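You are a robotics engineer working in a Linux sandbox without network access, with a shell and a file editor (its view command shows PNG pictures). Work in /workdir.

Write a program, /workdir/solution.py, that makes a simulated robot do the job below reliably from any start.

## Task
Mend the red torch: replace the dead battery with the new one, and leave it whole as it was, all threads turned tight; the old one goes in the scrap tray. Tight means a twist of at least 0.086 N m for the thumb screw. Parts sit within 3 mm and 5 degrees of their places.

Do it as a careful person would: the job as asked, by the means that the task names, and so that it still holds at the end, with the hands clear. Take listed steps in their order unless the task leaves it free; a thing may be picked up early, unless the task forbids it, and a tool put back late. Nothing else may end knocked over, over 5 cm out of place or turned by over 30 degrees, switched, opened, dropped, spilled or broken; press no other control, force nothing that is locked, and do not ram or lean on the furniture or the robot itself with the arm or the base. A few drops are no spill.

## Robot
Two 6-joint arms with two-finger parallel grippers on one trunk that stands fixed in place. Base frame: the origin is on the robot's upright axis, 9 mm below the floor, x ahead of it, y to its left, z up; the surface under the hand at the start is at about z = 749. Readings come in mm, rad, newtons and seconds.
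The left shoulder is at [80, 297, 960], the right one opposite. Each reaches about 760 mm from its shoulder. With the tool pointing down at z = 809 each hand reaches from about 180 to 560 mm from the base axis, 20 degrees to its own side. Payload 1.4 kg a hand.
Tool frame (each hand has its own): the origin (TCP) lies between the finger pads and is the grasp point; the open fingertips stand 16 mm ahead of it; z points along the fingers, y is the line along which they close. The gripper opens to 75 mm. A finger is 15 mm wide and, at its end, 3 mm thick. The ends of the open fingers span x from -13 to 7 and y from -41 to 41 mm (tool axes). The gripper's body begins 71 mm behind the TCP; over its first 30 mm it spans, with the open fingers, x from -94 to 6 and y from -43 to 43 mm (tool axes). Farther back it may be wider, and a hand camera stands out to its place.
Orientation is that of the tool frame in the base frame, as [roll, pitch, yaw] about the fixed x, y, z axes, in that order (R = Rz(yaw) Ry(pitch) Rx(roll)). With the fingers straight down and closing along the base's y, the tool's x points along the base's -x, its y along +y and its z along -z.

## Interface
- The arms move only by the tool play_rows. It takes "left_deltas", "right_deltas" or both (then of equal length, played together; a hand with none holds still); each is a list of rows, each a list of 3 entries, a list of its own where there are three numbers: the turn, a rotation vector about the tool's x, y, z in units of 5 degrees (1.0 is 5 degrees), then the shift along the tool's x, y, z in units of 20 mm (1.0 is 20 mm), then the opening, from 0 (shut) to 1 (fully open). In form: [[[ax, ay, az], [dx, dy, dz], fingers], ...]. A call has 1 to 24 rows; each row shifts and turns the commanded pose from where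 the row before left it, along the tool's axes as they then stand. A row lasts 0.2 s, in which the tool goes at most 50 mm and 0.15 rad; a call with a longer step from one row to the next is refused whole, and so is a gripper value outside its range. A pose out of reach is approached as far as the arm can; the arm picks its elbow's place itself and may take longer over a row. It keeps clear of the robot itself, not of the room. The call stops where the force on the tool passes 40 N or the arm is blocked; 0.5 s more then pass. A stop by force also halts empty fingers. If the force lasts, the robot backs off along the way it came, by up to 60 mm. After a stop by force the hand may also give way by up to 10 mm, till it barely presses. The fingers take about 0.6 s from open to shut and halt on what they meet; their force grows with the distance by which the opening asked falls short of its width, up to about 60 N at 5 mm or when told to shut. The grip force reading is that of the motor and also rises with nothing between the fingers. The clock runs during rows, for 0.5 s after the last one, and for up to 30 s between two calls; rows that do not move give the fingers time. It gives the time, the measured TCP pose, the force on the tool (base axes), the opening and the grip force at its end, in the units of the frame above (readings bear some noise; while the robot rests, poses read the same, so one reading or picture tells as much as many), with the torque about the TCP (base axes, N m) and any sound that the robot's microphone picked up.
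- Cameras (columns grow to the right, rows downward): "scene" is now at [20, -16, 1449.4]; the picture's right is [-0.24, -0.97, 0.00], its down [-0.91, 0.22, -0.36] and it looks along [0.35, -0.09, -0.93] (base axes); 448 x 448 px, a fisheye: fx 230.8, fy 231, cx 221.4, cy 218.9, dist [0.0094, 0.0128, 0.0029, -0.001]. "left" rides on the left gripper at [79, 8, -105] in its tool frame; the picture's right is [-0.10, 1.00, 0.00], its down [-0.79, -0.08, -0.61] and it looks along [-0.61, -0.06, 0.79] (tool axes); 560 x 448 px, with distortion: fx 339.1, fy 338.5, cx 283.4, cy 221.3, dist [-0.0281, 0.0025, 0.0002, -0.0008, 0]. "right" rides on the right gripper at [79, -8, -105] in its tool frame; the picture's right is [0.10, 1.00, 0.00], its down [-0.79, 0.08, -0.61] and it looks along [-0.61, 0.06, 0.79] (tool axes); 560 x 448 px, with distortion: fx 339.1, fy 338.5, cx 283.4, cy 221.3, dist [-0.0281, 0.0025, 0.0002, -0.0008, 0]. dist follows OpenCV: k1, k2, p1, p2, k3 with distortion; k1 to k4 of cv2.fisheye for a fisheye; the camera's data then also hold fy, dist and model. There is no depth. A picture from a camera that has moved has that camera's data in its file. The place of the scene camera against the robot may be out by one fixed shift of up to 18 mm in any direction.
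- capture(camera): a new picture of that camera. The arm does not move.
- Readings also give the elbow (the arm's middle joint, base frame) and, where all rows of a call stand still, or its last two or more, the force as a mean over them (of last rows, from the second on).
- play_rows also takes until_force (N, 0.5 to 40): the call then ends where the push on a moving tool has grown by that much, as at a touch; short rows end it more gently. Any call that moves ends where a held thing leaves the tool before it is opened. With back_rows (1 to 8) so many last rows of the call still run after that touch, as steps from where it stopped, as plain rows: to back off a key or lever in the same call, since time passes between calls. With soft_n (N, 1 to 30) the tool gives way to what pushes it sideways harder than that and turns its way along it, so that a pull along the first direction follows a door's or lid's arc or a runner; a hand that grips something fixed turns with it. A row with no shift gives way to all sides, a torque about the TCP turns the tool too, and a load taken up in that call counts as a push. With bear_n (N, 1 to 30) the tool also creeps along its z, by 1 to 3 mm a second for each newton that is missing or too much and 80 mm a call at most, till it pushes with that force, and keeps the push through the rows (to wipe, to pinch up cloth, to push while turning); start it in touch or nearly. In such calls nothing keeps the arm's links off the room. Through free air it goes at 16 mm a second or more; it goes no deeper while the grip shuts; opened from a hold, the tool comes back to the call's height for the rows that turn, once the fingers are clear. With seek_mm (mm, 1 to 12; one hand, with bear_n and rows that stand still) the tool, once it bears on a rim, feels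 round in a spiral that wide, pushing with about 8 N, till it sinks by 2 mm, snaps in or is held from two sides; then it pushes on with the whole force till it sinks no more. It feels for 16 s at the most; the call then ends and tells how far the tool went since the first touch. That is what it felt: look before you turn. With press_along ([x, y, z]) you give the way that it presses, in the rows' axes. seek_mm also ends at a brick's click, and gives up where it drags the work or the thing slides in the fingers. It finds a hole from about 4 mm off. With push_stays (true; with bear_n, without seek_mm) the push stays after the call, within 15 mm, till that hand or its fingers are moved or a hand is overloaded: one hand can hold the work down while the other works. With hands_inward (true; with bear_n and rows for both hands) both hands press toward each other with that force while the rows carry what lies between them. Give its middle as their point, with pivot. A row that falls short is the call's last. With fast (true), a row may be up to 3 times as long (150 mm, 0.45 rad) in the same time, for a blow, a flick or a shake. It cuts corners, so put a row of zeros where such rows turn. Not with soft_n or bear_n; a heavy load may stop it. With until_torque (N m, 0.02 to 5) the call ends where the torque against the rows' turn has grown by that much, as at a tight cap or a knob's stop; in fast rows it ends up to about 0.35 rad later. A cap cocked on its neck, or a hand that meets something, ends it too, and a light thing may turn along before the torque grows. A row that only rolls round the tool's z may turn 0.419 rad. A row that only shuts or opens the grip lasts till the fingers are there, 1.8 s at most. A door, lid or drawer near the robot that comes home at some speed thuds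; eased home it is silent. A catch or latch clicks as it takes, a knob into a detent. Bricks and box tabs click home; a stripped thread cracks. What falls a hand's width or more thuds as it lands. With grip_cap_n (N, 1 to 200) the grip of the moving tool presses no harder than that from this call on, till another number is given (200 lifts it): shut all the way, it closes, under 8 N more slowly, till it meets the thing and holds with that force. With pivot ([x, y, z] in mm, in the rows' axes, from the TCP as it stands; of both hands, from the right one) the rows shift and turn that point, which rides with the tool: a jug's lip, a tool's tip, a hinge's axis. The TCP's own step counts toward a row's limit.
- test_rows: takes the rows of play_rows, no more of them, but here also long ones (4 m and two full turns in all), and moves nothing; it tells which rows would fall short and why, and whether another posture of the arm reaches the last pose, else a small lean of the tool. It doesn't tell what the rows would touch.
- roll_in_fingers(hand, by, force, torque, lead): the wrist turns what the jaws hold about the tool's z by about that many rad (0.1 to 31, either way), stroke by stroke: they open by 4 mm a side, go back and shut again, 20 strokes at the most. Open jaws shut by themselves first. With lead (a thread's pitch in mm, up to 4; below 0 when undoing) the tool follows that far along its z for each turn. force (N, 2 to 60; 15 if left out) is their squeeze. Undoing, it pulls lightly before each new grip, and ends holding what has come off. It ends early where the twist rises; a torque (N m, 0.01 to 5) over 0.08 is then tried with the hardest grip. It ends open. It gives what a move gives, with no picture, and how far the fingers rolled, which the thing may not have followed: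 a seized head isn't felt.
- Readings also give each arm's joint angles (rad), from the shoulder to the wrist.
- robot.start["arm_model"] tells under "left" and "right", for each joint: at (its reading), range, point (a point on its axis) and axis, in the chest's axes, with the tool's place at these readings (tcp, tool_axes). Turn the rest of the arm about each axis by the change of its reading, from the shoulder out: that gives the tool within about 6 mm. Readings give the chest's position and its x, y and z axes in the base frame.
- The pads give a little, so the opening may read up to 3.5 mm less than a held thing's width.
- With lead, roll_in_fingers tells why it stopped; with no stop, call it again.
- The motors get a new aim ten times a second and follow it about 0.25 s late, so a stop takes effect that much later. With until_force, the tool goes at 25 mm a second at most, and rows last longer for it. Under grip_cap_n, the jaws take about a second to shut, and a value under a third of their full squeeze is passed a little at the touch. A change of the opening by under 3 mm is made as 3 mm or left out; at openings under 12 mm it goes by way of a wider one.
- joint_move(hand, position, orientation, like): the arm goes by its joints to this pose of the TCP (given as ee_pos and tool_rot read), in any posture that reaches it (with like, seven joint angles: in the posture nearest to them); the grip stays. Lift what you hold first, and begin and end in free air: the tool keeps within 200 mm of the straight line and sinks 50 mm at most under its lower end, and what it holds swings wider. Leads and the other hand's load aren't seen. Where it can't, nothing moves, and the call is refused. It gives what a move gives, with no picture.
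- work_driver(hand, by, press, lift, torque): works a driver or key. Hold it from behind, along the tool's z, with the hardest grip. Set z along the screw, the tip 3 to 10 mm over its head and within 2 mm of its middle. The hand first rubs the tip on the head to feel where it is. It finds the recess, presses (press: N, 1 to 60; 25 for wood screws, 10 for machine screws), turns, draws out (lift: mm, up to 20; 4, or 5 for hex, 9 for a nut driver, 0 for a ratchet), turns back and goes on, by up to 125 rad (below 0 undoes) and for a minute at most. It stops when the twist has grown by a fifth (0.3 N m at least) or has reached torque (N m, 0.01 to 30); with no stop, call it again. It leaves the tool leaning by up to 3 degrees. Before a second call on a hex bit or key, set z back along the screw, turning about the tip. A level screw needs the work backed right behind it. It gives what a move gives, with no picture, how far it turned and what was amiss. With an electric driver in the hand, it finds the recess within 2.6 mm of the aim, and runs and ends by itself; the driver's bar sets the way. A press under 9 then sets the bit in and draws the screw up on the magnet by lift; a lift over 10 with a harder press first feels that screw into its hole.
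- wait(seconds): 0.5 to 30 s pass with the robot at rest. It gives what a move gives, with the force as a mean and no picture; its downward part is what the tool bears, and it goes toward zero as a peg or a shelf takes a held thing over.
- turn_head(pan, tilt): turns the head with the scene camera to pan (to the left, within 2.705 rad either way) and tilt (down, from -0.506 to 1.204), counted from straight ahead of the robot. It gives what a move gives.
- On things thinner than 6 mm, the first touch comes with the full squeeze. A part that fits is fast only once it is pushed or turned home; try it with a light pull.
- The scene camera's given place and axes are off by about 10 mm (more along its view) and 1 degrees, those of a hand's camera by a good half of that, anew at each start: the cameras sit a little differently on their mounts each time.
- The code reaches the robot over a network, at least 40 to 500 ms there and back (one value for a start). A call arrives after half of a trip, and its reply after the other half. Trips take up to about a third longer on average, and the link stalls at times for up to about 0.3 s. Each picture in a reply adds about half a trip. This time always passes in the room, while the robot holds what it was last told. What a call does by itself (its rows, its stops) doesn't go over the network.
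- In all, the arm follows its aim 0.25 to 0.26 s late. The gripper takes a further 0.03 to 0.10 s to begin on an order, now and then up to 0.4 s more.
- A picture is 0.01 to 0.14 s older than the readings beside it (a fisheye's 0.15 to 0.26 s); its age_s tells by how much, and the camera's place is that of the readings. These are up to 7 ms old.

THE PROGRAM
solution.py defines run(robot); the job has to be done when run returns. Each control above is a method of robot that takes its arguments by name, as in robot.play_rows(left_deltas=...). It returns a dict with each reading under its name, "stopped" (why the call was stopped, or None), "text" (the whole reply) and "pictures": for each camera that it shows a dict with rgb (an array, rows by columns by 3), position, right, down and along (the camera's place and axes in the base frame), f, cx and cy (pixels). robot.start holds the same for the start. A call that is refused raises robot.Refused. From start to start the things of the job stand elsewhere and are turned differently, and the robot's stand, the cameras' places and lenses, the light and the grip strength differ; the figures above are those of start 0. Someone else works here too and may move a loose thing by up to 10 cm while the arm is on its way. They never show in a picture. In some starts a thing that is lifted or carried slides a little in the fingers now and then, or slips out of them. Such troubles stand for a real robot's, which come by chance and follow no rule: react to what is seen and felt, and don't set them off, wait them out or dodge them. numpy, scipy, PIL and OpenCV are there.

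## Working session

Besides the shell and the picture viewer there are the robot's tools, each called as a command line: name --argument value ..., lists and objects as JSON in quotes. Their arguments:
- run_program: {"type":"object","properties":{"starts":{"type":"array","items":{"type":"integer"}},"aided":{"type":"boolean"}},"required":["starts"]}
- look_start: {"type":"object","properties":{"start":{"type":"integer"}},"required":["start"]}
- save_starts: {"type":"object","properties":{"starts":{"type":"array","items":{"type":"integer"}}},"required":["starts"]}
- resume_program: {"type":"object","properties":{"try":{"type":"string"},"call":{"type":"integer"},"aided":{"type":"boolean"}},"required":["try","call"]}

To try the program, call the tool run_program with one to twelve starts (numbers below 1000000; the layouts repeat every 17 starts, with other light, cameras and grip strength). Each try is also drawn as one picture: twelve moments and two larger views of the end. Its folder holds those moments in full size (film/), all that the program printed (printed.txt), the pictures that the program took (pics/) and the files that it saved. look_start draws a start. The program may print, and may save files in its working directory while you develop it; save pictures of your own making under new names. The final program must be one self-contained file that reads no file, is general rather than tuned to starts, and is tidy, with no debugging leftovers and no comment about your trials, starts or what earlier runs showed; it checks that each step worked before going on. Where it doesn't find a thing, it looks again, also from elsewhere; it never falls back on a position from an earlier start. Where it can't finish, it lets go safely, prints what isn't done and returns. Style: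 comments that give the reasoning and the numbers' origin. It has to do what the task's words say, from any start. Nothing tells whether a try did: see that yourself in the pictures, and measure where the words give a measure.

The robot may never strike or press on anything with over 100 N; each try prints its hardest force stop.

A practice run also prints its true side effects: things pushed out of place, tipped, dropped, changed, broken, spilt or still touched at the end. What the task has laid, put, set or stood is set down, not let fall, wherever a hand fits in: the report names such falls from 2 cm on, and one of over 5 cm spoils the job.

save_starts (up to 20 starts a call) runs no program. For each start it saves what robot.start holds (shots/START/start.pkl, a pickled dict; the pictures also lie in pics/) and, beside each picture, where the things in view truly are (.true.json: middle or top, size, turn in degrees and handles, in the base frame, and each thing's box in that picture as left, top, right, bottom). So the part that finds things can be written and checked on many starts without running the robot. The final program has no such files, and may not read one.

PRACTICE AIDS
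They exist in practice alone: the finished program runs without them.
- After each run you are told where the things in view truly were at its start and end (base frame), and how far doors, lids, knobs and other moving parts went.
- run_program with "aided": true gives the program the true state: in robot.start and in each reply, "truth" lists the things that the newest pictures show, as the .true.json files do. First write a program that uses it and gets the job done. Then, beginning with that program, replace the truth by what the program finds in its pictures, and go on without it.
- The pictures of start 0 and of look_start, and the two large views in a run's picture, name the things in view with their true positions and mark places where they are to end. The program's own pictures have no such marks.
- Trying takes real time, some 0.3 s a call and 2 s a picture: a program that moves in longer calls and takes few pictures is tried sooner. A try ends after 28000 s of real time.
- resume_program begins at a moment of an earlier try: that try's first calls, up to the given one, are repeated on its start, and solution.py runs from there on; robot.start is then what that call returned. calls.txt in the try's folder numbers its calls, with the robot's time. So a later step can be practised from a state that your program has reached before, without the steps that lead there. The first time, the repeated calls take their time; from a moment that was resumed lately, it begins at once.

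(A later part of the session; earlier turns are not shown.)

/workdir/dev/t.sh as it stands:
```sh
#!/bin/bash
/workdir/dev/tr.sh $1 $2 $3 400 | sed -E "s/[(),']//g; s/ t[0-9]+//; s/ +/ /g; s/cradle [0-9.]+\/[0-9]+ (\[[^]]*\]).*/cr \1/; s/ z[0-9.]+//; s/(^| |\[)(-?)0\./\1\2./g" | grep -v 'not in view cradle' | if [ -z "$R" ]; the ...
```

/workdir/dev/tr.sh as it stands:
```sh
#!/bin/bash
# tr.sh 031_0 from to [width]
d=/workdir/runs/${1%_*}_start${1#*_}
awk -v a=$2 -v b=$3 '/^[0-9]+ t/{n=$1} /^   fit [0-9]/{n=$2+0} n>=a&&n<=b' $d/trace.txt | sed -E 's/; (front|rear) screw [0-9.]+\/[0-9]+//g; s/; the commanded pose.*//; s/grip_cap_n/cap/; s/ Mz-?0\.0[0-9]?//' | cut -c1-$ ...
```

run_program --starts '[600,601,602,603,604,605,606,607,608,609,610,611]' --aided true

```text
start 600: the program ran to its end; ended at 927 s after 671 calls; force stops 0; side effects: none; picture: runs/086_start600/film.png
truly, at the start (base frame, mm): new battery middle [726.0, 39.0, 760.0], turned 139.0 degrees; case cover middle [472.0, 122.0, 805.0], turned -40.0 degrees; grip clip middle [475.0, 182.0, 788.0], turned -40.0 degrees; thumb screw middle [385.0, 176.0, 804.0], turned -40.0 degrees; thumb screw middle [494.0, 85.0, 804.0], turned -40.0 degrees; scrap tray top [610.0, -43.0, 749.0], turned 24.0 degrees; torch body middle [472.0, 122.0, 782.0], turned -40.0 degrees; scrap tray middle [610.0, -43.0, 758.0], turned 24.0 degrees; leaflet middle [587.0, 375.0, 878.0], turned -51.0 degrees
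truly, at the end (base frame, mm): case cover middle [472.0, 122.0, 805.0], turned -40.0 degrees; grip clip middle [474.0, 181.0, 788.0], turned -40.0 degrees; thumb screw middle [384.0, 176.0, 804.0], turned -129.0 degrees; thumb screw middle [493.0, 85.0, 804.0], turned -110.0 degrees; dead battery middle [608.0, -44.0, 764.0], turned 24.0 degrees; scrap tray top [610.0, -43.0, 749.0], turned 24.0 degrees; brown mailer right lid wing middle [152.0, 479.0, 747.0], turned to 0.0 degrees (shut 90.0, open 0.0); leaflet middle [587.0, 375.0, 878.0], turned -51.0 degrees; brown mailer tuck flap middle [129.0, 599.0, 747.0], turned to -0.0 degrees (shut 90.0, open 0.0); brown mailer lid middle [79.0, 539.0, 747.0], turned to -0.0 degrees (shut 90.0, open 0.0); brown mailer back wall middle [27.0, 477.0, 747.0], turned to -0.0 degrees (shut 90.0, open 0.0); leaflet middle [239.0, 756.0, 878.0], turned -40.0 degrees; brown mailer middle [-26.0, 413.0, 747.0], turned -40.0 degrees; torch body middle [472.0, 122.0, 782.0], turned -40.0 degrees; brown mailer left lid wing middle [6.0, 600.0, 747.0], turned to 0.0 degrees (shut 90.0, open 0.0)
truly, parts that move: brown mailer tuck flap turns from 90 (shut) to 0 (open) degrees: -0 at the start, -0 to -0 on the way, -0 at the end; brown mailer lid turns from 90 (shut) to 0 (open) degrees: -0 at the start, -0 to -0 on the way, -0 at the end; brown mailer back wall turns from 90 (shut) to 0 (open) degrees: -0 at the start, -0 to -0 on the way, -0 at the end; brown mailer left lid wing turns from 90 (shut) to 0 (open) degrees: 0 at the start, 0 to 0 on the way, 0 at the end; brown mailer right lid wing turns from 90 (shut) to 0 (open) degrees: 0 at the start, 0 to 0 on the way, 0 at the end; brown mailer right inner wall turns from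 90 (shut) to 0 (open) degrees: -0 at the start, -0 to -0 on the way, -0 at the end; brown mailer left back ear turns from 90 (shut) to 0 (open) degrees: 0 at the start, 0 to 0 on the way, 0 at the end; brown mailer right wall top turns from 90 (shut) to 0 (open) degrees: -0 at the start, -0 to -0 on the way, -0 at the end

start 601: the program ran to its end; ended at 1023 s after 655 calls; force stops 0; side effects: none; picture: runs/086_start601/film.png
truly, at the start (base frame, mm): new battery middle [613.0, 79.0, 747.0], turned -63.0 degrees; case cover middle [405.0, 107.0, 792.0], turned -47.0 degrees; grip clip middle [416.0, 166.0, 775.0], turned -47.0 degrees; thumb screw middle [326.0, 173.0, 791.0], turned -47.0 degrees; thumb screw middle [421.0, 68.0, 791.0], turned -47.0 degrees; scrap tray top [435.0, -131.0, 736.0], turned -47.0 degrees; scrap tray middle [435.0, -131.0, 745.0], turned -47.0 degrees; torch body middle [405.0, 107.0, 769.0], turned -47.0 degrees; leaflet middle [601.0, 364.0, 865.0], turned -51.0 degrees
truly, at the end (base frame, mm): case cover middle [404.0, 108.0, 792.0], turned -48.0 degrees; grip clip middle [415.0, 166.0, 775.0], turned -48.0 degrees; thumb screw middle [421.0, 68.0, 791.0], turned -140.0 degrees; dead battery middle [435.0, -132.0, 751.0], turned -47.0 degrees; scrap tray top [435.0, -131.0, 736.0], turned -47.0 degrees; scrap tray middle [435.0, -131.0, 745.0], turned -47.0 degrees; leaflet middle [601.0, 364.0, 865.0], turned -51.0 degrees; brown mailer lid middle [73.0, 575.0, 734.0], turned to -0.0 degrees (shut 90.0, open 0.0); leaflet middle [261.0, 767.0, 865.0], turned -47.0 degrees; brown mailer back wall middle [13.0, 520.0, 734.0], turned to -0.0 degrees (shut 90.0, open 0.0); torch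 body middle [404.0, 107.0, 769.0], turned -48.0 degrees; brown mailer middle [-48.0, 464.0, 734.0], turned -47.0 degrees; brown mailer left lid wing middle [9.0, 645.0, 734.0], turned to 0.0 degrees (shut 90.0, open 0.0)
truly, parts that move: brown mailer tuck flap turns from 90 (shut) to 0 (open) degrees: -0 at the start, -0 to -0 on the way, -0 at the end; brown mailer lid turns from 90 (shut) to 0 (open) degrees: -0 at the start, -0 to -0 on the way, -0 at the end; brown mailer back wall turns from 90 (shut) to 0 (open) degrees: -0 at the start, -0 to -0 on the way, -0 at the end; brown mailer left lid wing turns from 90 (shut) to 0 (open) degrees: 0 at the start, 0 to 0 on the way, 0 at the end; brown mailer right lid wing turns from 90 (shut) to 0 (open) degrees: 0 at the start, 0 to 0 on the way, 0 at the end; brown mailer right inner wall turns from 90 (shut) to 0 (open) degrees: -0 at the start, -0 to -0 on the way, -0 at the end; brown mailer right back ear turns from 90 (shut) to 0 (open) degrees: 0 at the start, 0 to 0 on the way, 0 at the end; brown mailer front wall turns from 90 (shut) to 0 (open) degrees: 0 at the start, 0 to 0 on the way, 0 at the end

start 602: the program ran to its end; ended at 1084 s after 660 calls; force stops 0; side effects: none; picture: runs/086_start602/film.png
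truly, at the start (base frame, mm): new battery middle [569.0, -100.0, 763.0], turned -81.0 degrees; case cover middle [427.0, 72.0, 808.0], turned -45.0 degrees; grip clip middle [436.0, 131.0, 792.0], turned -45.0 degrees; thumb screw middle [345.0, 134.0, 807.0], turned -45.0 degrees; scrap tray top [465.0, -166.0, 752.0], turned -45.0 degrees; torch body middle [427.0, 72.0, 785.0], turned -45.0 degrees; scrap tray middle [465.0, -166.0, 761.0], turned -45.0 degrees; leaflet middle [616.0, 268.0, 881.0], turned -57.0 degrees
truly, at the end (base frame, mm): case cover middle [426.0, 72.0, 808.0], turned -45.0 degrees; grip clip middle [435.0, 131.0, 792.0], turned -46.0 degrees; thumb screw middle [345.0, 134.0, 807.0], turned 176.0 degrees; thumb screw middle [444.0, 33.0, 807.0], turned -115.0 degrees; dead battery middle [466.0, -169.0, 767.0], turned -45.0 degrees; scrap tray top [465.0, -166.0, 752.0], turned -45.0 degrees; brown mailer tuck flap middle [134.0, 582.0, 750.0], turned to -0.0 degrees (shut 90.0, open 0.0); brown mailer lid middle [79.0, 527.0, 750.0], turned to -0.0 degrees (shut 90.0, open 0.0); leaflet middle [260.0, 726.0, 881.0], turned -45.0 degrees; scrap tray middle [465.0, -166.0, 761.0], turned -45.0 degrees; leaflet middle [616.0, 268.0, 881.0], turned -57.0 degrees; brown mailer back wall middle [21.0, 470.0, 750.0], turned to -0.0 degrees (shut 90.0, open 0.0); brown mailer middle [-38.0, 412.0, 750.0], turned -45.0 degrees; brown mailer left lid wing middle [12.0, 595.0, 750.0], turned to 0.0 degrees (shut 90.0, open 0.0); torch body middle [426.0, 72.0, 785.0], turned -45.0 degrees; brown mailer left back ear middle [-52.0, 542.0, 750.0], turned to 0.0 degrees (shut 90.0, open 0.0)
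truly, parts that move: brown mailer tuck flap turns from 90 (shut) to 0 (open) degrees: -0 at the start, -0 to -0 on the way, -0 at the end; brown mailer lid turns from 90 (shut) to 0 (open) degrees: -0 at the start, -0 to -0 on the way, -0 at the end; brown mailer back wall turns from 90 (shut) to 0 (open) degrees: -0 at the start, -0 to -0 on the way, -0 at the end; brown mailer left lid wing turns from 90 (shut) to 0 (open) degrees: 0 at the start, 0 to 0 on the way, 0 at the end; brown mailer right lid wing turns from 90 (shut) to 0 (open) degrees: 0 at the start, 0 to 0 on the way, 0 at the end; brown mailer right inner wall turns from 90 (shut) to 0 (open) degrees: -0 at the start, -0 to -0 on the way, -0 at the end; brown mailer front wall turns from 90 (shut) to 0 (open) degrees: 0 at the start, 0 to 0 on the way, 0 at the end; brown mailer left back ear turns from 90 (shut) to 0 (open) degrees: 0 at the start, 0 to 0 on the way, 0 at the end
378 the cover isn't on its seat
389  stopped in row 10 (left hand): the held thing left the tool

start 603: the program ran to its end; ended at 964 s after 641 calls; force stops 0; side effects: none; picture: runs/086_start603/film.png
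truly, at the start (base frame, mm): new battery middle [467.0, 218.0, 751.0], turned -5.0 degrees; case cover middle [386.0, 132.0, 796.0], turned -44.0 degrees; grip clip middle [393.0, 191.0, 780.0], turned -44.0 degrees; thumb screw middle [302.0, 192.0, 795.0], turned -44.0 degrees; thumb screw middle [405.0, 94.0, 795.0], turned -44.0 degrees; scrap tray top [581.0, -4.0, 740.0], turned -3.0 degrees; torch body middle [386.0, 132.0, 773.0], turned -44.0 degrees; leaflet middle [603.0, 346.0, 869.0], turned -47.0 degrees; scrap tray middle [581.0, -4.0, 749.0], turned -3.0 degrees
truly, at the end (base frame, mm): case cover middle [385.0, 132.0, 796.0], turned -44.0 degrees; grip clip middle [392.0, 191.0, 780.0], turned -44.0 degrees; thumb screw middle [302.0, 192.0, 795.0], turned -147.0 degrees; thumb screw middle [404.0, 94.0, 795.0], turned -144.0 degrees; dead battery middle [577.0, -4.0, 755.0], turned -3.0 degrees; scrap tray top [581.0, -4.0, 740.0], turned -3.0 degrees; leaflet middle [603.0, 346.0, 869.0], turned -47.0 degrees; torch body middle [386.0, 132.0, 773.0], turned -44.0 degrees; brown mailer tuck flap middle [77.0, 632.0, 738.0], turned to -0.0 degrees (shut 90.0, open 0.0); brown mailer lid middle [23.0, 576.0, 738.0], turned to -0.0 degrees (shut 90.0, open 0.0); leaflet middle [198.0, 781.0, 869.0], turned -44.0 degrees; brown mailer back wall middle [-33.0, 517.0, 738.0], turned to -0.0 degrees (shut 90.0, open 0.0); scrap tray middle [581.0, -4.0, 749.0], turned -3.0 degrees
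truly, parts that move: brown mailer tuck flap turns from 90 (shut) to 0 (open) degrees: -0 at the start, -0 to -0 on the way, -0 at the end; brown mailer lid turns from 90 (shut) to 0 (open) degrees: -0 at the start, -0 to -0 on the way, -0 at the end; brown mailer back wall turns from 90 (shut) to 0 (open) degrees: -0 at the start, -0 to -0 on the way, -0 at the end; brown mailer right lid wing turns from 90 (shut) to 0 (open) degrees: 0 at the start, 0 to 0 on the way, 0 at the end; brown mailer right inner wall turns from 90 (shut) to 0 (open) degrees: -0 at the start, -0 to -0 on the way, -0 at the end; brown mailer front wall turns from 90 (shut) to 0 (open) degrees: 0 at the start, 0 to 0 on the way, 0 at the end; brown mailer left lid wing turns from 90 (shut) to 0 (open) degrees: 0 at the start, 0 to 0 on the way, 0 at the end; brown mailer left back ear turns from 90 (shut) to 0 (open) degrees: 0 at the start, 0 to 0 on the way, 0 at the end

start 604: the program ran to its end; ended at 1026 s after 616 calls; force stops 0; side effects: none; picture: runs/086_start604/film.png
truly, at the start (base frame, mm): new battery middle [558.0, -87.0, 749.0], turned 80.0 degrees; case cover middle [398.0, 102.0, 794.0], turned -51.0 degrees; grip clip middle [412.0, 160.0, 777.0], turned -51.0 degrees; thumb screw middle [323.0, 172.0, 793.0], turned -51.0 degrees; thumb screw middle [412.0, 62.0, 793.0], turned -51.0 degrees; scrap tray top [414.0, -138.0, 738.0], turned -51.0 degrees; torch body middle [398.0, 102.0, 771.0], turned -51.0 degrees; scrap tray middle [414.0, -138.0, 747.0], turned -51.0 degrees; leaflet middle [606.0, 300.0, 867.0], turned -37.0 degrees
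truly, at the end (base frame, mm): case cover middle [398.0, 102.0, 794.0], turned -51.0 degrees; grip clip middle [412.0, 160.0, 777.0], turned -51.0 degrees; thumb screw middle [412.0, 62.0, 793.0], turned 173.0 degrees; dead battery middle [413.0, -137.0, 753.0], turned -51.0 degrees; scrap tray top [414.0, -138.0, 738.0], turned -51.0 degrees; scrap tray middle [414.0, -138.0, 747.0], turned -51.0 degrees; brown mailer right lid wing middle [154.0, 514.0, 736.0], turned to 0.0 degrees (shut 90.0, open 0.0); brown mailer tuck flap middle [154.0, 637.0, 736.0], turned to -0.0 degrees (shut 90.0, open 0.0); leaflet middle [608.0, 298.0, 867.0], turned -37.0 degrees; brown mailer lid middle [94.0, 588.0, 736.0], turned to -0.0 degrees (shut 90.0, open 0.0); leaflet middle [293.0, 769.0, 867.0], turned -51.0 degrees; brown mailer back wall middle [31.0, 537.0, 736.0], turned to -0.0 degrees (shut 90.0, open 0.0); torch body middle [398.0, 102.0, 771.0], turned -51.0 degrees; brown mailer middle [-33.0, 484.0, 736.0], turned -51.0 degrees; brown mailer left lid wing middle [34.0, 662.0, 736.0], turned to 0.0 degrees (shut 90.0, open 0.0)
truly, parts that move: brown mailer tuck flap turns from 90 (shut) to 0 (open) degrees: -0 at the start, -0 to -0 on the way, -0 at the end; brown mailer lid turns from 90 (shut) to 0 (open) degrees: -0 at the start, -0 to -0 on the way, -0 at the end; brown mailer back wall turns from 90 (shut) to 0 (open) degrees: -0 at the start, -0 to -0 on the way, -0 at the end; brown mailer left lid wing turns from 90 (shut) to 0 (open) degrees: 0 at the start, 0 to 0 on the way, 0 at the end; brown mailer right lid wing turns from 90 (shut) to 0 (open) degrees: 0 at the start, 0 to 0 on the way, 0 at the end; brown mailer right inner wall turns from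 90 (shut) to 0 (open) degrees: -0 at the start, -0 to -0 on the way, -0 at the end; brown mailer right back ear turns from 90 (shut) to 0 (open) degrees: 0 at the start, 0 to 0 on the way, 0 at the end; brown mailer front wall turns from 90 (shut) to 0 (open) degrees: 0 at the start, 0 to 0 on the way, 0 at the end

start 605: the program ran to its end; ended at 1018 s after 663 calls; force stops 0; side effects: none; picture: runs/086_start605/film.png
truly, at the start (base frame, mm): new battery middle [738.0, 172.0, 765.0], turned -100.0 degrees; case cover middle [458.0, 194.0, 809.0], turned -39.0 degrees; grip clip middle [460.0, 254.0, 793.0], turned -39.0 degrees; thumb screw middle [370.0, 247.0, 808.0], turned -39.0 degrees; thumb screw middle [480.0, 158.0, 808.0], turned -39.0 degrees; scrap tray top [523.0, -37.0, 754.0], turned -39.0 degrees; torch body middle [458.0, 194.0, 786.0], turned -39.0 degrees; scrap tray middle [523.0, -37.0, 762.0], turned -39.0 degrees; leaflet middle [564.0, 432.0, 882.0], turned -44.0 degrees
truly, at the end (base frame, mm): case cover middle [458.0, 195.0, 809.0], turned -39.0 degrees; grip clip middle [460.0, 254.0, 793.0], turned -39.0 degrees; thumb screw middle [480.0, 158.0, 808.0], turned -105.0 degrees; dead battery middle [521.0, -32.0, 769.0], turned -39.0 degrees; scrap tray top [523.0, -37.0, 754.0], turned -39.0 degrees; leaflet middle [564.0, 432.0, 882.0], turned -44.0 degrees; brown mailer right lid wing middle [135.0, 548.0, 751.0], turned to 0.0 degrees (shut 90.0, open 0.0); torch body middle [458.0, 195.0, 786.0], turned -39.0 degrees; brown mailer lid middle [61.0, 608.0, 751.0], turned to -0.0 degrees (shut 90.0, open 0.0); brown mailer tuck flap middle [110.0, 668.0, 751.0], turned to -0.0 degrees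 (shut 90.0, open 0.0); brown mailer back wall middle [10.0, 545.0, 751.0], turned to -0.0 degrees (shut 90.0, open 0.0); brown mailer middle [-43.0, 480.0, 751.0], turned -39.0 degrees
truly, parts that move: brown mailer lid turns from 90 (shut) to 0 (open) degrees: -0 at the start, -0 to -0 on the way, -0 at the end; brown mailer tuck flap turns from 90 (shut) to 0 (open) degrees: -0 at the start, -0 to -0 on the way, -0 at the end; brown mailer back wall turns from 90 (shut) to 0 (open) degrees: -0 at the start, -0 to -0 on the way, -0 at the end; brown mailer right lid wing turns from 90 (shut) to 0 (open) degrees: 0 at the start, 0 to 0 on the way, 0 at the end; brown mailer right inner wall turns from 90 (shut) to 0 (open) degrees: -0 at the start, -0 to -0 on the way, -0 at the end; brown mailer right back ear turns from 90 (shut) to 0 (open) degrees: 0 at the start, 0 to 0 on the way, 0 at the end; brown mailer front wall turns from 90 (shut) to 0 (open) degrees: 0 at the start, 0 to 0 on the way, 0 at the end; brown mailer left lid wing turns from 90 (shut) to 0 (open) degrees: 0 at the start, 0 to 0 on the way, 0 at the end

start 606: the program ran to its end; ended at 1166 s after 724 calls; force stops 0; side effects: none; picture: runs/086_start606/film.png
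truly, at the start (base frame, mm): new battery middle [648.0, 61.0, 758.0], turned 60.0 degrees; case cover middle [479.0, 145.0, 803.0], turned -50.0 degrees; grip clip middle [492.0, 203.0, 787.0], turned -50.0 degrees; thumb screw middle [403.0, 215.0, 802.0], turned -50.0 degrees; thumb screw middle [493.0, 105.0, 802.0], turned -50.0 degrees; scrap tray top [496.0, -95.0, 747.0], turned -50.0 degrees; brown mailer right back ear middle [173.0, 498.0, 745.0], turned to 0.0 degrees (shut 90.0, open 0.0); brown mailer right lid wing middle [232.0, 556.0, 745.0], turned to 0.0 degrees (shut 90.0, open 0.0); brown mailer right wall top middle [140.0, 409.0, 745.0], turned to -0.0 degrees (shut 90.0, open 0.0); brown mailer right outer wall middle [118.0, 436.0, 745.0], turned to -0.0 degrees (shut 90.0, open 0.0); brown mailer right inner wall middle [161.0, 383.0, 745.0], turned to -0.0 degrees (shut 90.0, open 0.0); brown mailer back wall middle [109.0, 578.0, 745.0], turned to -0.0 degrees (shut 90.0, open 0.0); brown mailer lid middle [171.0, 630.0, 745.0], turned to -0.0 degrees (shut 90.0, open 0.0); brown mailer middle [44.0, 525.0, 745.0], turned -50.0 degrees; brown mailer tuck flap middle [231.0, 679.0, 745.0], turned to -0.0 degrees (shut 90.0, open 0.0); scrap tray middle [496.0, -95.0, 756.0], turned -50.0 degrees
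truly, at the end (base frame, mm): case cover middle [478.0, 146.0, 803.0], turned -51.0 degrees; grip clip middle [492.0, 204.0, 787.0], turned -51.0 degrees; thumb screw middle [403.0, 216.0, 802.0], turned -157.0 degrees; thumb screw middle [492.0, 106.0, 802.0], turned 25.0 degrees; dead battery middle [495.0, -94.0, 762.0], turned -51.0 degrees; scrap tray top [496.0, -95.0, 747.0], turned -50.0 degrees; brown mailer right inner wall middle [161.0, 383.0, 745.0], turned to -0.0 degrees (shut 90.0, open 0.0); brown mailer right back ear middle [173.0, 498.0, 745.0], turned to 0.0 degrees (shut 90.0, open 0.0); brown mailer right lid wing middle [232.0, 556.0, 745.0], turned to 0.0 degrees (shut 90.0, open 0.0); brown mailer back wall middle [109.0, 578.0, 745.0], turned to -0.0 degrees (shut 90.0, open 0.0); brown mailer lid middle [171.0, 630.0, 745.0], turned to -0.0 degrees (shut 90.0, open 0.0); scrap tray middle [496.0, -95.0, 756.0], turned -50.0 degrees; brown mailer tuck flap middle [231.0, 679.0, 745.0], turned to -0.0 degrees (shut 90.0, open 0.0); brown mailer middle [44.0, 525.0, 745.0], turned -50.0 degrees; leaflet middle [669.0, 395.0, 876.0], turned -45.0 degrees; brown mailer front wall middle [-19.0, 472.0, 745.0], turned to 0.0 degrees (shut 90.0, open 0.0)
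truly, parts that move: brown mailer right back ear turns from 90 (shut) to 0 (open) degrees: 0 at the start, 0 to 0 on the way, 0 at the end; brown mailer right lid wing turns from 90 (shut) to 0 (open) degrees: 0 at the start, 0 to 0 on the way, 0 at the end; brown mailer right wall top turns from 90 (shut) to 0 (open) degrees: -0 at the start, -0 to -0 on the way, -0 at the end; brown mailer right outer wall turns from 90 (shut) to 0 (open) degrees: -0 at the start, -0 to -0 on the way, -0 at the end; brown mailer right inner wall turns from 90 (shut) to 0 (open) degrees: -0 at the start, -0 to -0 on the way, -0 at the end; brown mailer back wall turns from 90 (shut) to 0 (open) degrees: -0 at the start, -0 to -0 on the way, -0 at the end; brown mailer lid turns from 90 (shut) to 0 (open) degrees: -0 at the start, -0 to -0 on the way, -0 at the end; brown mailer tuck flap turns from 90 (shut) to 0 (open) degrees: -0 at the start, -0 to -0 on the way, -0 at the end
383 m stopped in row 7 (left hand): the held thing left the tool
474 the clip doesn't snap on

start 607: the program ran to its end; ended at 1041 s after 749 calls; force stops 0; side effects: none; picture: runs/086_start607/film.png
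truly, at the start (base frame, mm): new battery middle [689.0, -47.0, 757.0], turned 102.0 degrees; case cover middle [491.0, 65.0, 802.0], turned -46.0 degrees; grip clip middle [500.0, 124.0, 786.0], turned -46.0 degrees; thumb screw middle [410.0, 128.0, 801.0], turned -46.0 degrees; thumb screw middle [509.0, 26.0, 801.0], turned -46.0 degrees; scrap tray top [528.0, -173.0, 746.0], turned -46.0 degrees; torch body middle [491.0, 65.0, 779.0], turned -46.0 degrees; brown mailer right inner wall middle [156.0, 276.0, 744.0], turned to -0.0 degrees (shut 90.0, open 0.0); scrap tray middle [528.0, -173.0, 755.0], turned -46.0 degrees; brown mailer right lid wing middle [212.0, 454.0, 744.0], turned to 0.0 degrees (shut 90.0, open 0.0)
truly, at the end (base frame, mm): case cover middle [491.0, 65.0, 802.0], turned -46.0 degrees; grip clip middle [501.0, 124.0, 786.0], turned -46.0 degrees; thumb screw middle [410.0, 128.0, 801.0], turned -174.0 degrees; thumb screw middle [508.0, 26.0, 801.0], turned -50.0 degrees; dead battery middle [532.0, -180.0, 761.0], turned -46.0 degrees; scrap tray top [528.0, -173.0, 746.0], turned -46.0 degrees; brown mailer right lid wing middle [212.0, 454.0, 744.0], turned to 0.0 degrees (shut 90.0, open 0.0); brown mailer lid middle [146.0, 523.0, 744.0], turned to -0.0 degrees (shut 90.0, open 0.0); brown mailer tuck flap middle [201.0, 577.0, 744.0], turned to -0.0 degrees (shut 90.0, open 0.0); brown mailer right inner wall middle [156.0, 276.0, 744.0], turned to -0.0 degrees (shut 90.0, open 0.0); leaflet middle [328.0, 720.0, 875.0], turned -46.0 degrees; brown mailer left back ear middle [15.0, 539.0, 744.0], turned to 0.0 degrees (shut 90.0, open 0.0); scrap tray middle [528.0, -173.0, 755.0], turned -46.0 degrees; brown mailer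 left outer wall middle [-52.0, 491.0, 744.0], turned to -0.0 degrees (shut 90.0, open 0.0)
truly, parts that move: brown mailer right inner wall turns from 90 (shut) to 0 (open) degrees: -0 at the start, -0 to -0 on the way, -0 at the end; brown mailer right lid wing turns from 90 (shut) to 0 (open) degrees: 0 at the start, 0 to 0 on the way, 0 at the end; brown mailer tuck flap turns from 90 (shut) to 0 (open) degrees: -0 at the start, -0 to -0 on the way, -0 at the end; brown mailer lid turns from 90 (shut) to 0 (open) degrees: -0 at the start, -0 to -0 on the way, -0 at the end; brown mailer back wall turns from 90 (shut) to 0 (open) degrees: -0 at the start, -0 to -0 on the way, -0 at the end; brown mailer left lid wing turns from 90 (shut) to 0 (open) degrees: 0 at the start, 0 to 0 on the way, 0 at the end; brown mailer left back ear turns from 90 (shut) to 0 (open) degrees: 0 at the start, 0 to 0 on the way, 0 at the end; brown mailer right wall top turns from 90 (shut) to 0 (open) degrees: -0 at the start, -0 to -0 on the way, -0 at the end

start 608: the program ran to its end; ended at 1165 s after 745 calls; force stops 0; side effects: none; picture: runs/086_start608/film.png
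truly, at the start (base frame, mm): new battery middle [717.0, 6.0, 762.0], turned 4.0 degrees; case cover middle [478.0, 69.0, 806.0], turned -42.0 degrees; grip clip middle [483.0, 128.0, 790.0], turned -42.0 degrees; thumb screw middle [392.0, 126.0, 805.0], turned -42.0 degrees; scrap tray top [532.0, -166.0, 751.0], turned -42.0 degrees; torch body middle [478.0, 69.0, 784.0], turned -42.0 degrees; scrap tray middle [532.0, -166.0, 759.0], turned -42.0 degrees; brown mailer right lid wing middle [171.0, 437.0, 748.0], turned to 0.0 degrees (shut 90.0, open 0.0)
truly, at the end (base frame, mm): case cover middle [478.0, 69.0, 806.0], turned -42.0 degrees; grip clip middle [483.0, 128.0, 790.0], turned -41.0 degrees; thumb screw middle [392.0, 125.0, 805.0], turned -175.0 degrees; thumb screw middle [498.0, 31.0, 805.0], turned -48.0 degrees; dead battery middle [531.0, -170.0, 766.0], turned -41.0 degrees; scrap tray top [532.0, -166.0, 751.0], turned -42.0 degrees; brown mailer right lid wing middle [171.0, 437.0, 748.0], turned to 0.0 degrees (shut 90.0, open 0.0); brown mailer tuck flap middle [152.0, 558.0, 748.0], turned to -0.0 degrees (shut 90.0, open 0.0); brown mailer lid middle [100.0, 500.0, 748.0], turned to -0.0 degrees (shut 90.0, open 0.0); leaflet middle [267.0, 710.0, 879.0], turned -42.0 degrees; brown mailer left lid wing middle [29.0, 563.0, 748.0], turned to 0.0 degrees (shut 90.0, open 0.0); scrap tray middle [532.0, -166.0, 759.0], turned -42.0 degrees; brown mailer left back ear middle [-32.0, 506.0, 748.0], turned to 0.0 degrees (shut 90.0, open 0.0); brown mailer front wall middle [-64.0, 315.0, 748.0], turned to 0.0 degrees (shut 90.0, open 0.0)
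truly, parts that move: brown mailer right lid wing turns from 90 (shut) to 0 (open) degrees: 0 at the start, 0 to 0 on the way, 0 at the end; brown mailer tuck flap turns from 90 (shut) to 0 (open) degrees: -0 at the start, -0 to -0 on the way, -0 at the end; brown mailer lid turns from 90 (shut) to 0 (open) degrees: -0 at the start, -0 to -0 on the way, -0 at the end; brown mailer left lid wing turns from 90 (shut) to 0 (open) degrees: 0 at the start, 0 to 0 on the way, 0 at the end; brown mailer left back ear turns from 90 (shut) to 0 (open) degrees: 0 at the start, 0 to 0 on the way, 0 at the end; brown mailer right inner wall turns from 90 (shut) to 0 (open) degrees: -0 at the start, -0 to -0 on the way, -0 at the end; brown mailer right wall top turns from 90 (shut) to 0 (open) degrees: -0 at the start, -0 to -0 on the way, -0 at the end; brown mailer right back ear turns from 90 (shut) to 0 (open) degrees: 0 at the start, 0 to 0 on the way, 0 at the end

start 609: the program ran to its end; ended at 1179 s after 497 calls; force stops 0; side effects: none; picture: runs/086_start609/film.png
truly, at the start (base frame, mm): new battery middle [679.0, -26.0, 757.0], turned 146.0 degrees; case cover middle [472.0, 124.0, 801.0], turned -42.0 degrees; grip clip middle [477.0, 183.0, 785.0], turned -42.0 degrees; thumb screw middle [387.0, 182.0, 800.0], turned -42.0 degrees; thumb screw middle [492.0, 86.0, 800.0], turned -42.0 degrees; scrap tray top [524.0, -111.0, 746.0], turned -42.0 degrees; brown mailer right lid wing middle [169.0, 495.0, 743.0], turned to 0.0 degrees (shut 90.0, open 0.0); brown mailer tuck flap middle [151.0, 616.0, 743.0], turned to -0.0 degrees (shut 90.0, open 0.0); brown mailer lid middle [98.0, 559.0, 743.0], turned to -0.0 degrees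 (shut 90.0, open 0.0); brown mailer back wall middle [44.0, 499.0, 743.0], turned to -0.0 degrees (shut 90.0, open 0.0); leaflet middle [268.0, 767.0, 875.0], turned -42.0 degrees; brown mailer right inner wall middle [124.0, 313.0, 743.0], turned to -0.0 degrees (shut 90.0, open 0.0); torch body middle [472.0, 124.0, 779.0], turned -42.0 degrees; brown mailer left lid wing middle [28.0, 622.0, 743.0], turned to 0.0 degrees (shut 90.0, open 0.0); scrap tray middle [524.0, -111.0, 754.0], turned -42.0 degrees; brown mailer middle [-12.0, 437.0, 743.0], turned -42.0 degrees
truly, at the end (base frame, mm): new battery middle [679.0, -26.0, 757.0], turned 146.0 degrees; side lamp middle [310.0, 268.0, 746.0], turned -27.0 degrees; case cover middle [342.0, 39.0, 762.0], turned -42.0 degrees; battery keeper middle [354.0, 438.0, 747.0], turned -57.0 degrees; grip clip middle [348.0, 97.0, 753.0], turned -42.0 degrees; dead battery middle [523.0, -111.0, 761.0], turned -42.0 degrees; scrap tray top [524.0, -111.0, 746.0], turned -42.0 degrees; scrap tray middle [524.0, -111.0, 754.0], turned -42.0 degrees; torch body middle [475.0, 121.0, 779.0], turned -42.0 degrees; brown mailer right lid wing middle [169.0, 495.0, 743.0], turned to 0.0 degrees (shut 90.0, open 0.0); leaflet middle [701.0, 262.0, 875.0], turned -27.0 degrees; brown mailer lid middle [98.0, 559.0, 743.0], turned to -0.0 degrees (shut 90.0, open 0.0); brown mailer tuck flap middle [151.0, 616.0, 743.0], turned to -0.0 degrees (shut 90.0, open 0.0); brown mailer back wall middle [44.0, 499.0, 743.0], turned to -0.0 degrees (shut 90.0, open 0.0); leaflet middle [268.0, 767.0, 875.0], turned -42.0 degrees; brown mailer middle [-12.0, 437.0, 743.0], turned -42.0 degrees
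truly, parts that move: brown mailer right lid wing turns from 90 (shut) to 0 (open) degrees: 0 at the start, 0 to 0 on the way, 0 at the end; brown mailer tuck flap turns from 90 (shut) to 0 (open) degrees: -0 at the start, -0 to -0 on the way, -0 at the end; brown mailer lid turns from 90 (shut) to 0 (open) degrees: -0 at the start, -0 to -0 on the way, -0 at the end; brown mailer back wall turns from 90 (shut) to 0 (open) degrees: -0 at the start, -0 to -0 on the way, -0 at the end; brown mailer right inner wall turns from 90 (shut) to 0 (open) degrees: -0 at the start, -0 to -0 on the way, -0 at the end; brown mailer left lid wing turns from 90 (shut) to 0 (open) degrees: 0 at the start, 0 to 0 on the way, 0 at the end; brown mailer left back ear turns from 90 (shut) to 0 (open) degrees: 0 at the start, 0 to 0 on the way, 0 at the end; brown mailer front wall turns from 90 (shut) to 0 (open) degrees: 0 at the start, 0 to 0 on the way, 0 at the end
327 the new battery doesn't stay where it is seen
383 the new battery doesn't stay where it is seen
439 the new battery doesn't stay where it is seen
497 the new battery doesn't stay where it is seen
FAILED RuntimeError('too many')

start 610: the program ran to its end; ended at 1207 s after 800 calls; force stops 0; side effects: none; picture: runs/086_start610/film.png
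truly, at the start (base frame, mm): new battery middle [661.0, -97.0, 746.0], turned -56.0 degrees; case cover middle [505.0, 65.0, 790.0], turned -39.0 degrees; grip clip middle [507.0, 125.0, 774.0], turned -39.0 degrees; thumb screw middle [417.0, 118.0, 789.0], turned -39.0 degrees; thumb screw middle [527.0, 29.0, 789.0], turned -39.0 degrees; scrap tray top [570.0, -167.0, 735.0], turned -39.0 degrees; torch body middle [505.0, 65.0, 768.0], turned -39.0 degrees; brown mailer right inner wall middle [147.0, 235.0, 732.0], turned to -0.0 degrees (shut 90.0, open 0.0); scrap tray middle [570.0, -167.0, 743.0], turned -39.0 degrees; brown mailer right lid wing middle [182.0, 418.0, 732.0], turned to 0.0 degrees (shut 90.0, open 0.0)
truly, at the end (base frame, mm): case cover middle [505.0, 65.0, 790.0], turned -39.0 degrees; grip clip middle [507.0, 125.0, 774.0], turned -39.0 degrees; thumb screw middle [527.0, 29.0, 789.0], turned 112.0 degrees; dead battery middle [570.0, -171.0, 750.0], turned -39.0 degrees; scrap tray top [570.0, -167.0, 735.0], turned -39.0 degrees; brown mailer right lid wing middle [182.0, 418.0, 732.0], turned to 0.0 degrees (shut 90.0, open 0.0); brown mailer tuck flap middle [156.0, 538.0, 732.0], turned to -0.0 degrees (shut 90.0, open 0.0); leaflet middle [265.0, 696.0, 864.0], turned -39.0 degrees; brown mailer left lid wing middle [34.0, 538.0, 732.0], turned to 0.0 degrees (shut 90.0, open 0.0); scrap tray middle [570.0, -167.0, 743.0], turned -39.0 degrees; brown mailer front wall middle [-48.0, 286.0, 732.0], turned to 0.0 degrees (shut 90.0, open 0.0)
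truly, parts that move: brown mailer right inner wall turns from 90 (shut) to 0 (open) degrees: -0 at the start, -0 to -0 on the way, -0 at the end; brown mailer right lid wing turns from 90 (shut) to 0 (open) degrees: 0 at the start, 0 to 0 on the way, 0 at the end; brown mailer tuck flap turns from 90 (shut) to 0 (open) degrees: -0 at the start, -0 to -0 on the way, -0 at the end; brown mailer lid turns from 90 (shut) to 0 (open) degrees: -0 at the start, -0 to -0 on the way, -0 at the end; brown mailer left lid wing turns from 90 (shut) to 0 (open) degrees: 0 at the start, 0 to 0 on the way, 0 at the end; brown mailer front wall turns from 90 (shut) to 0 (open) degrees: 0 at the start, 0 to 0 on the way, 0 at the end; brown mailer right wall top turns from 90 (shut) to 0 (open) degrees: -0 at the start, -0 to -0 on the way, -0 at the end; brown mailer right outer wall turns from 90 (shut) to 0 (open) degrees: -0 at the start, -0 to -0 on the way, -0 at the end

start 611: the program ran to its end; ended at 907 s after 643 calls; force stops 0; side effects: none; picture: runs/086_start611/film.png
truly, at the start (base frame, mm): new battery middle [642.0, 160.0, 746.0], turned 121.0 degrees; case cover middle [450.0, 148.0, 790.0], turned -38.0 degrees; grip clip middle [452.0, 208.0, 774.0], turned -38.0 degrees; thumb screw middle [361.0, 200.0, 789.0], turned -38.0 degrees; thumb screw middle [473.0, 112.0, 789.0], turned -38.0 degrees; scrap tray top [518.0, -83.0, 735.0], turned -38.0 degrees; torch body middle [450.0, 148.0, 768.0], turned -38.0 degrees; scrap tray middle [518.0, -83.0, 743.0], turned -38.0 degrees; leaflet middle [612.0, 400.0, 864.0], turned -42.0 degrees
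truly, at the end (base frame, mm): case cover middle [450.0, 148.0, 790.0], turned -38.0 degrees; grip clip middle [451.0, 208.0, 774.0], turned -38.0 degrees; thumb screw middle [472.0, 112.0, 789.0], turned -71.0 degrees; dead battery middle [516.0, -82.0, 750.0], turned -39.0 degrees; scrap tray top [518.0, -83.0, 735.0], turned -38.0 degrees; leaflet middle [612.0, 400.0, 864.0], turned -42.0 degrees; brown mailer tuck flap middle [95.0, 617.0, 732.0], turned to -0.0 degrees (shut 90.0, open 0.0); brown mailer lid middle [47.0, 556.0, 732.0], turned to -0.0 degrees (shut 90.0, open 0.0); torch body middle [450.0, 148.0, 768.0], turned -38.0 degrees; brown mailer back wall middle [-3.0, 492.0, 732.0], turned to -0.0 degrees (shut 90.0, open 0.0); leaflet middle [201.0, 776.0, 864.0], turned -38.0 degrees; brown mailer middle [-54.0, 427.0, 732.0], turned -38.0 degrees
truly, parts that move: brown mailer tuck flap turns from 90 (shut) to 0 (open) degrees: -0 at the start, -0 to -0 on the way, -0 at the end; brown mailer lid turns from 90 (shut) to 0 (open) degrees: -0 at the start, -0 to -0 on the way, -0 at the end; brown mailer back wall turns from 90 (shut) to 0 (open) degrees: -0 at the start, -0 to -0 on the way, -0 at the end; brown mailer right lid wing turns from 90 (shut) to 0 (open) degrees: 0 at the start, 0 to 0 on the way, 0 at the end; brown mailer right inner wall turns from 90 (shut) to 0 (open) degrees: -0 at the start, -0 to -0 on the way, -0 at the end; brown mailer right wall top turns from 90 (shut) to 0 (open) degrees: -0 at the start, -0 to -0 on the way, -0 at the end; brown mailer right outer wall turns from 90 (shut) to 0 (open) degrees: -0 at the start, -0 to -0 on the way, -0 at the end; brown mailer right back ear turns from 90 (shut) to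 0 (open) degrees: 0 at the start, 0 to 0 on the way, 0 at the end
```

```bash
cd /workdir && grep -a SNAP runs/086_start609/trace.txt | tail -7; dev/t.sh 086_609 268 290 160 | head -70
```

```text
== SNAP 241 6 battery's keeper off (500 s)
== SNAP 274 7 dead battery in the scrap tray (565 s)
== SNAP 327 trouble (737 s)
== SNAP 383 trouble (906 s)
== SNAP 439 trouble (1071 s)
== SNAP 497 trouble (1235 s)
== SNAP 497 end (1235 s)
 fit 268l .99 tray .99/117 [-.1 -.4 -.5 -.0 .0 -.1]
269 L2 tip[203.9 -126.0 31.2] push[-.2 -.0 .2] o43.7 g53 
270 L2 tip[201.2 -125.7 24.8] push[1.2 -.1 -2.4] o43.7 g53 
271 L1 tip[200.9 -125.2 25.1] push[.3 -.0 -.2] o43.7 g53 
272 L2 tip[201.0 -126.5 25.3] push[.3 .0 -.3] o57.7 g0 
273 L2 tip[199.5 -124.6 67.4] push[-.2 .0 .5] o57.7 g0 
 fit 274l .97 dead battery .97/193 [1.7 -.0 -.3 -.9 -1.3 .1]
== SNAP 274 7 dead battery in the scrap tray 565 s
 > plan new battery left 180 56 24 -20 0 20 -340 90 -45 left 0 0 0 5 -32 -0 -0
275 L6 tip[234.0 43.8 59.0] push[.4 -.3 -.1] o74.8 g0 
 fit 276l .59 new battery .59/183 [-.1 1.4 -.2 .1 .2 -.1]
277 L2 tip[237.8 36.5 36.4] push[.5 -.1 -.4] o74.8 g0 
 fit 278l .41 NO new battery .41/177 [.2 .7 -.3 .1 .1 -.2]
 spot new battery .43 [256 40 -1 -172 l0]
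279 L1 tip[236.2 37.4 48.7] push[-.6 -.0 .3] o74.8 g0 
280 L20 tip[-312.1 121.9 227.6] push[.1 .7 -2.2] o74.8 g0 
281 R17 tip[218.0 -45.6 118.0] push[.2 -.1 -.3] o75.0 g0 
 fit 282r .94 body .94/34 [3.5 -.6 -.4 -.6 .1 .2]
 fit 282r .94 cr [-.0 -.0 -.0 -.0 .0 .0]
 spot new battery 1.02 [255 43 -1 -172 l0]
 fit 282r .99 new battery .99/233 [.1 .1 -1.1 .1 .0 .0]
 > plan new battery left 180 56 24 -20 0 18 -340 90 -45 left 0 0 0 5 -32 -0 -0
283 R17 tip[251.2 -494.8 225.2] push[.3 .1 -.9] o75.0 g0 
284 L20 tip[236.9 38.2 62.6] push[-.3 -.2 -.1] o74.8 g0 
 fit 285l .69 new battery .69/171 [.2 1.6 .1 .1 .2 .0]
286 L2 tip[239.9 40.6 35.7] push[-.0 -.1 .0] o74.8 g0 
 fit 287l .41 NO new battery .41/177 [-.8 -.7 -.3 .0 -.0 .1]
 spot new battery .45 [253 44 1 -172 l1]
288 L1 tip[239.7 40.7 43.0] push[-1.4 .1 1.6] o74.8 g0 
289 L21 tip[-311.7 120.1 227.0] push[-.0 .4 -1.7] o74.8 g0 
290 R18 tip[217.1 -46.3 117.6] push[.3 .3 -.4] o75.0 g0 
```

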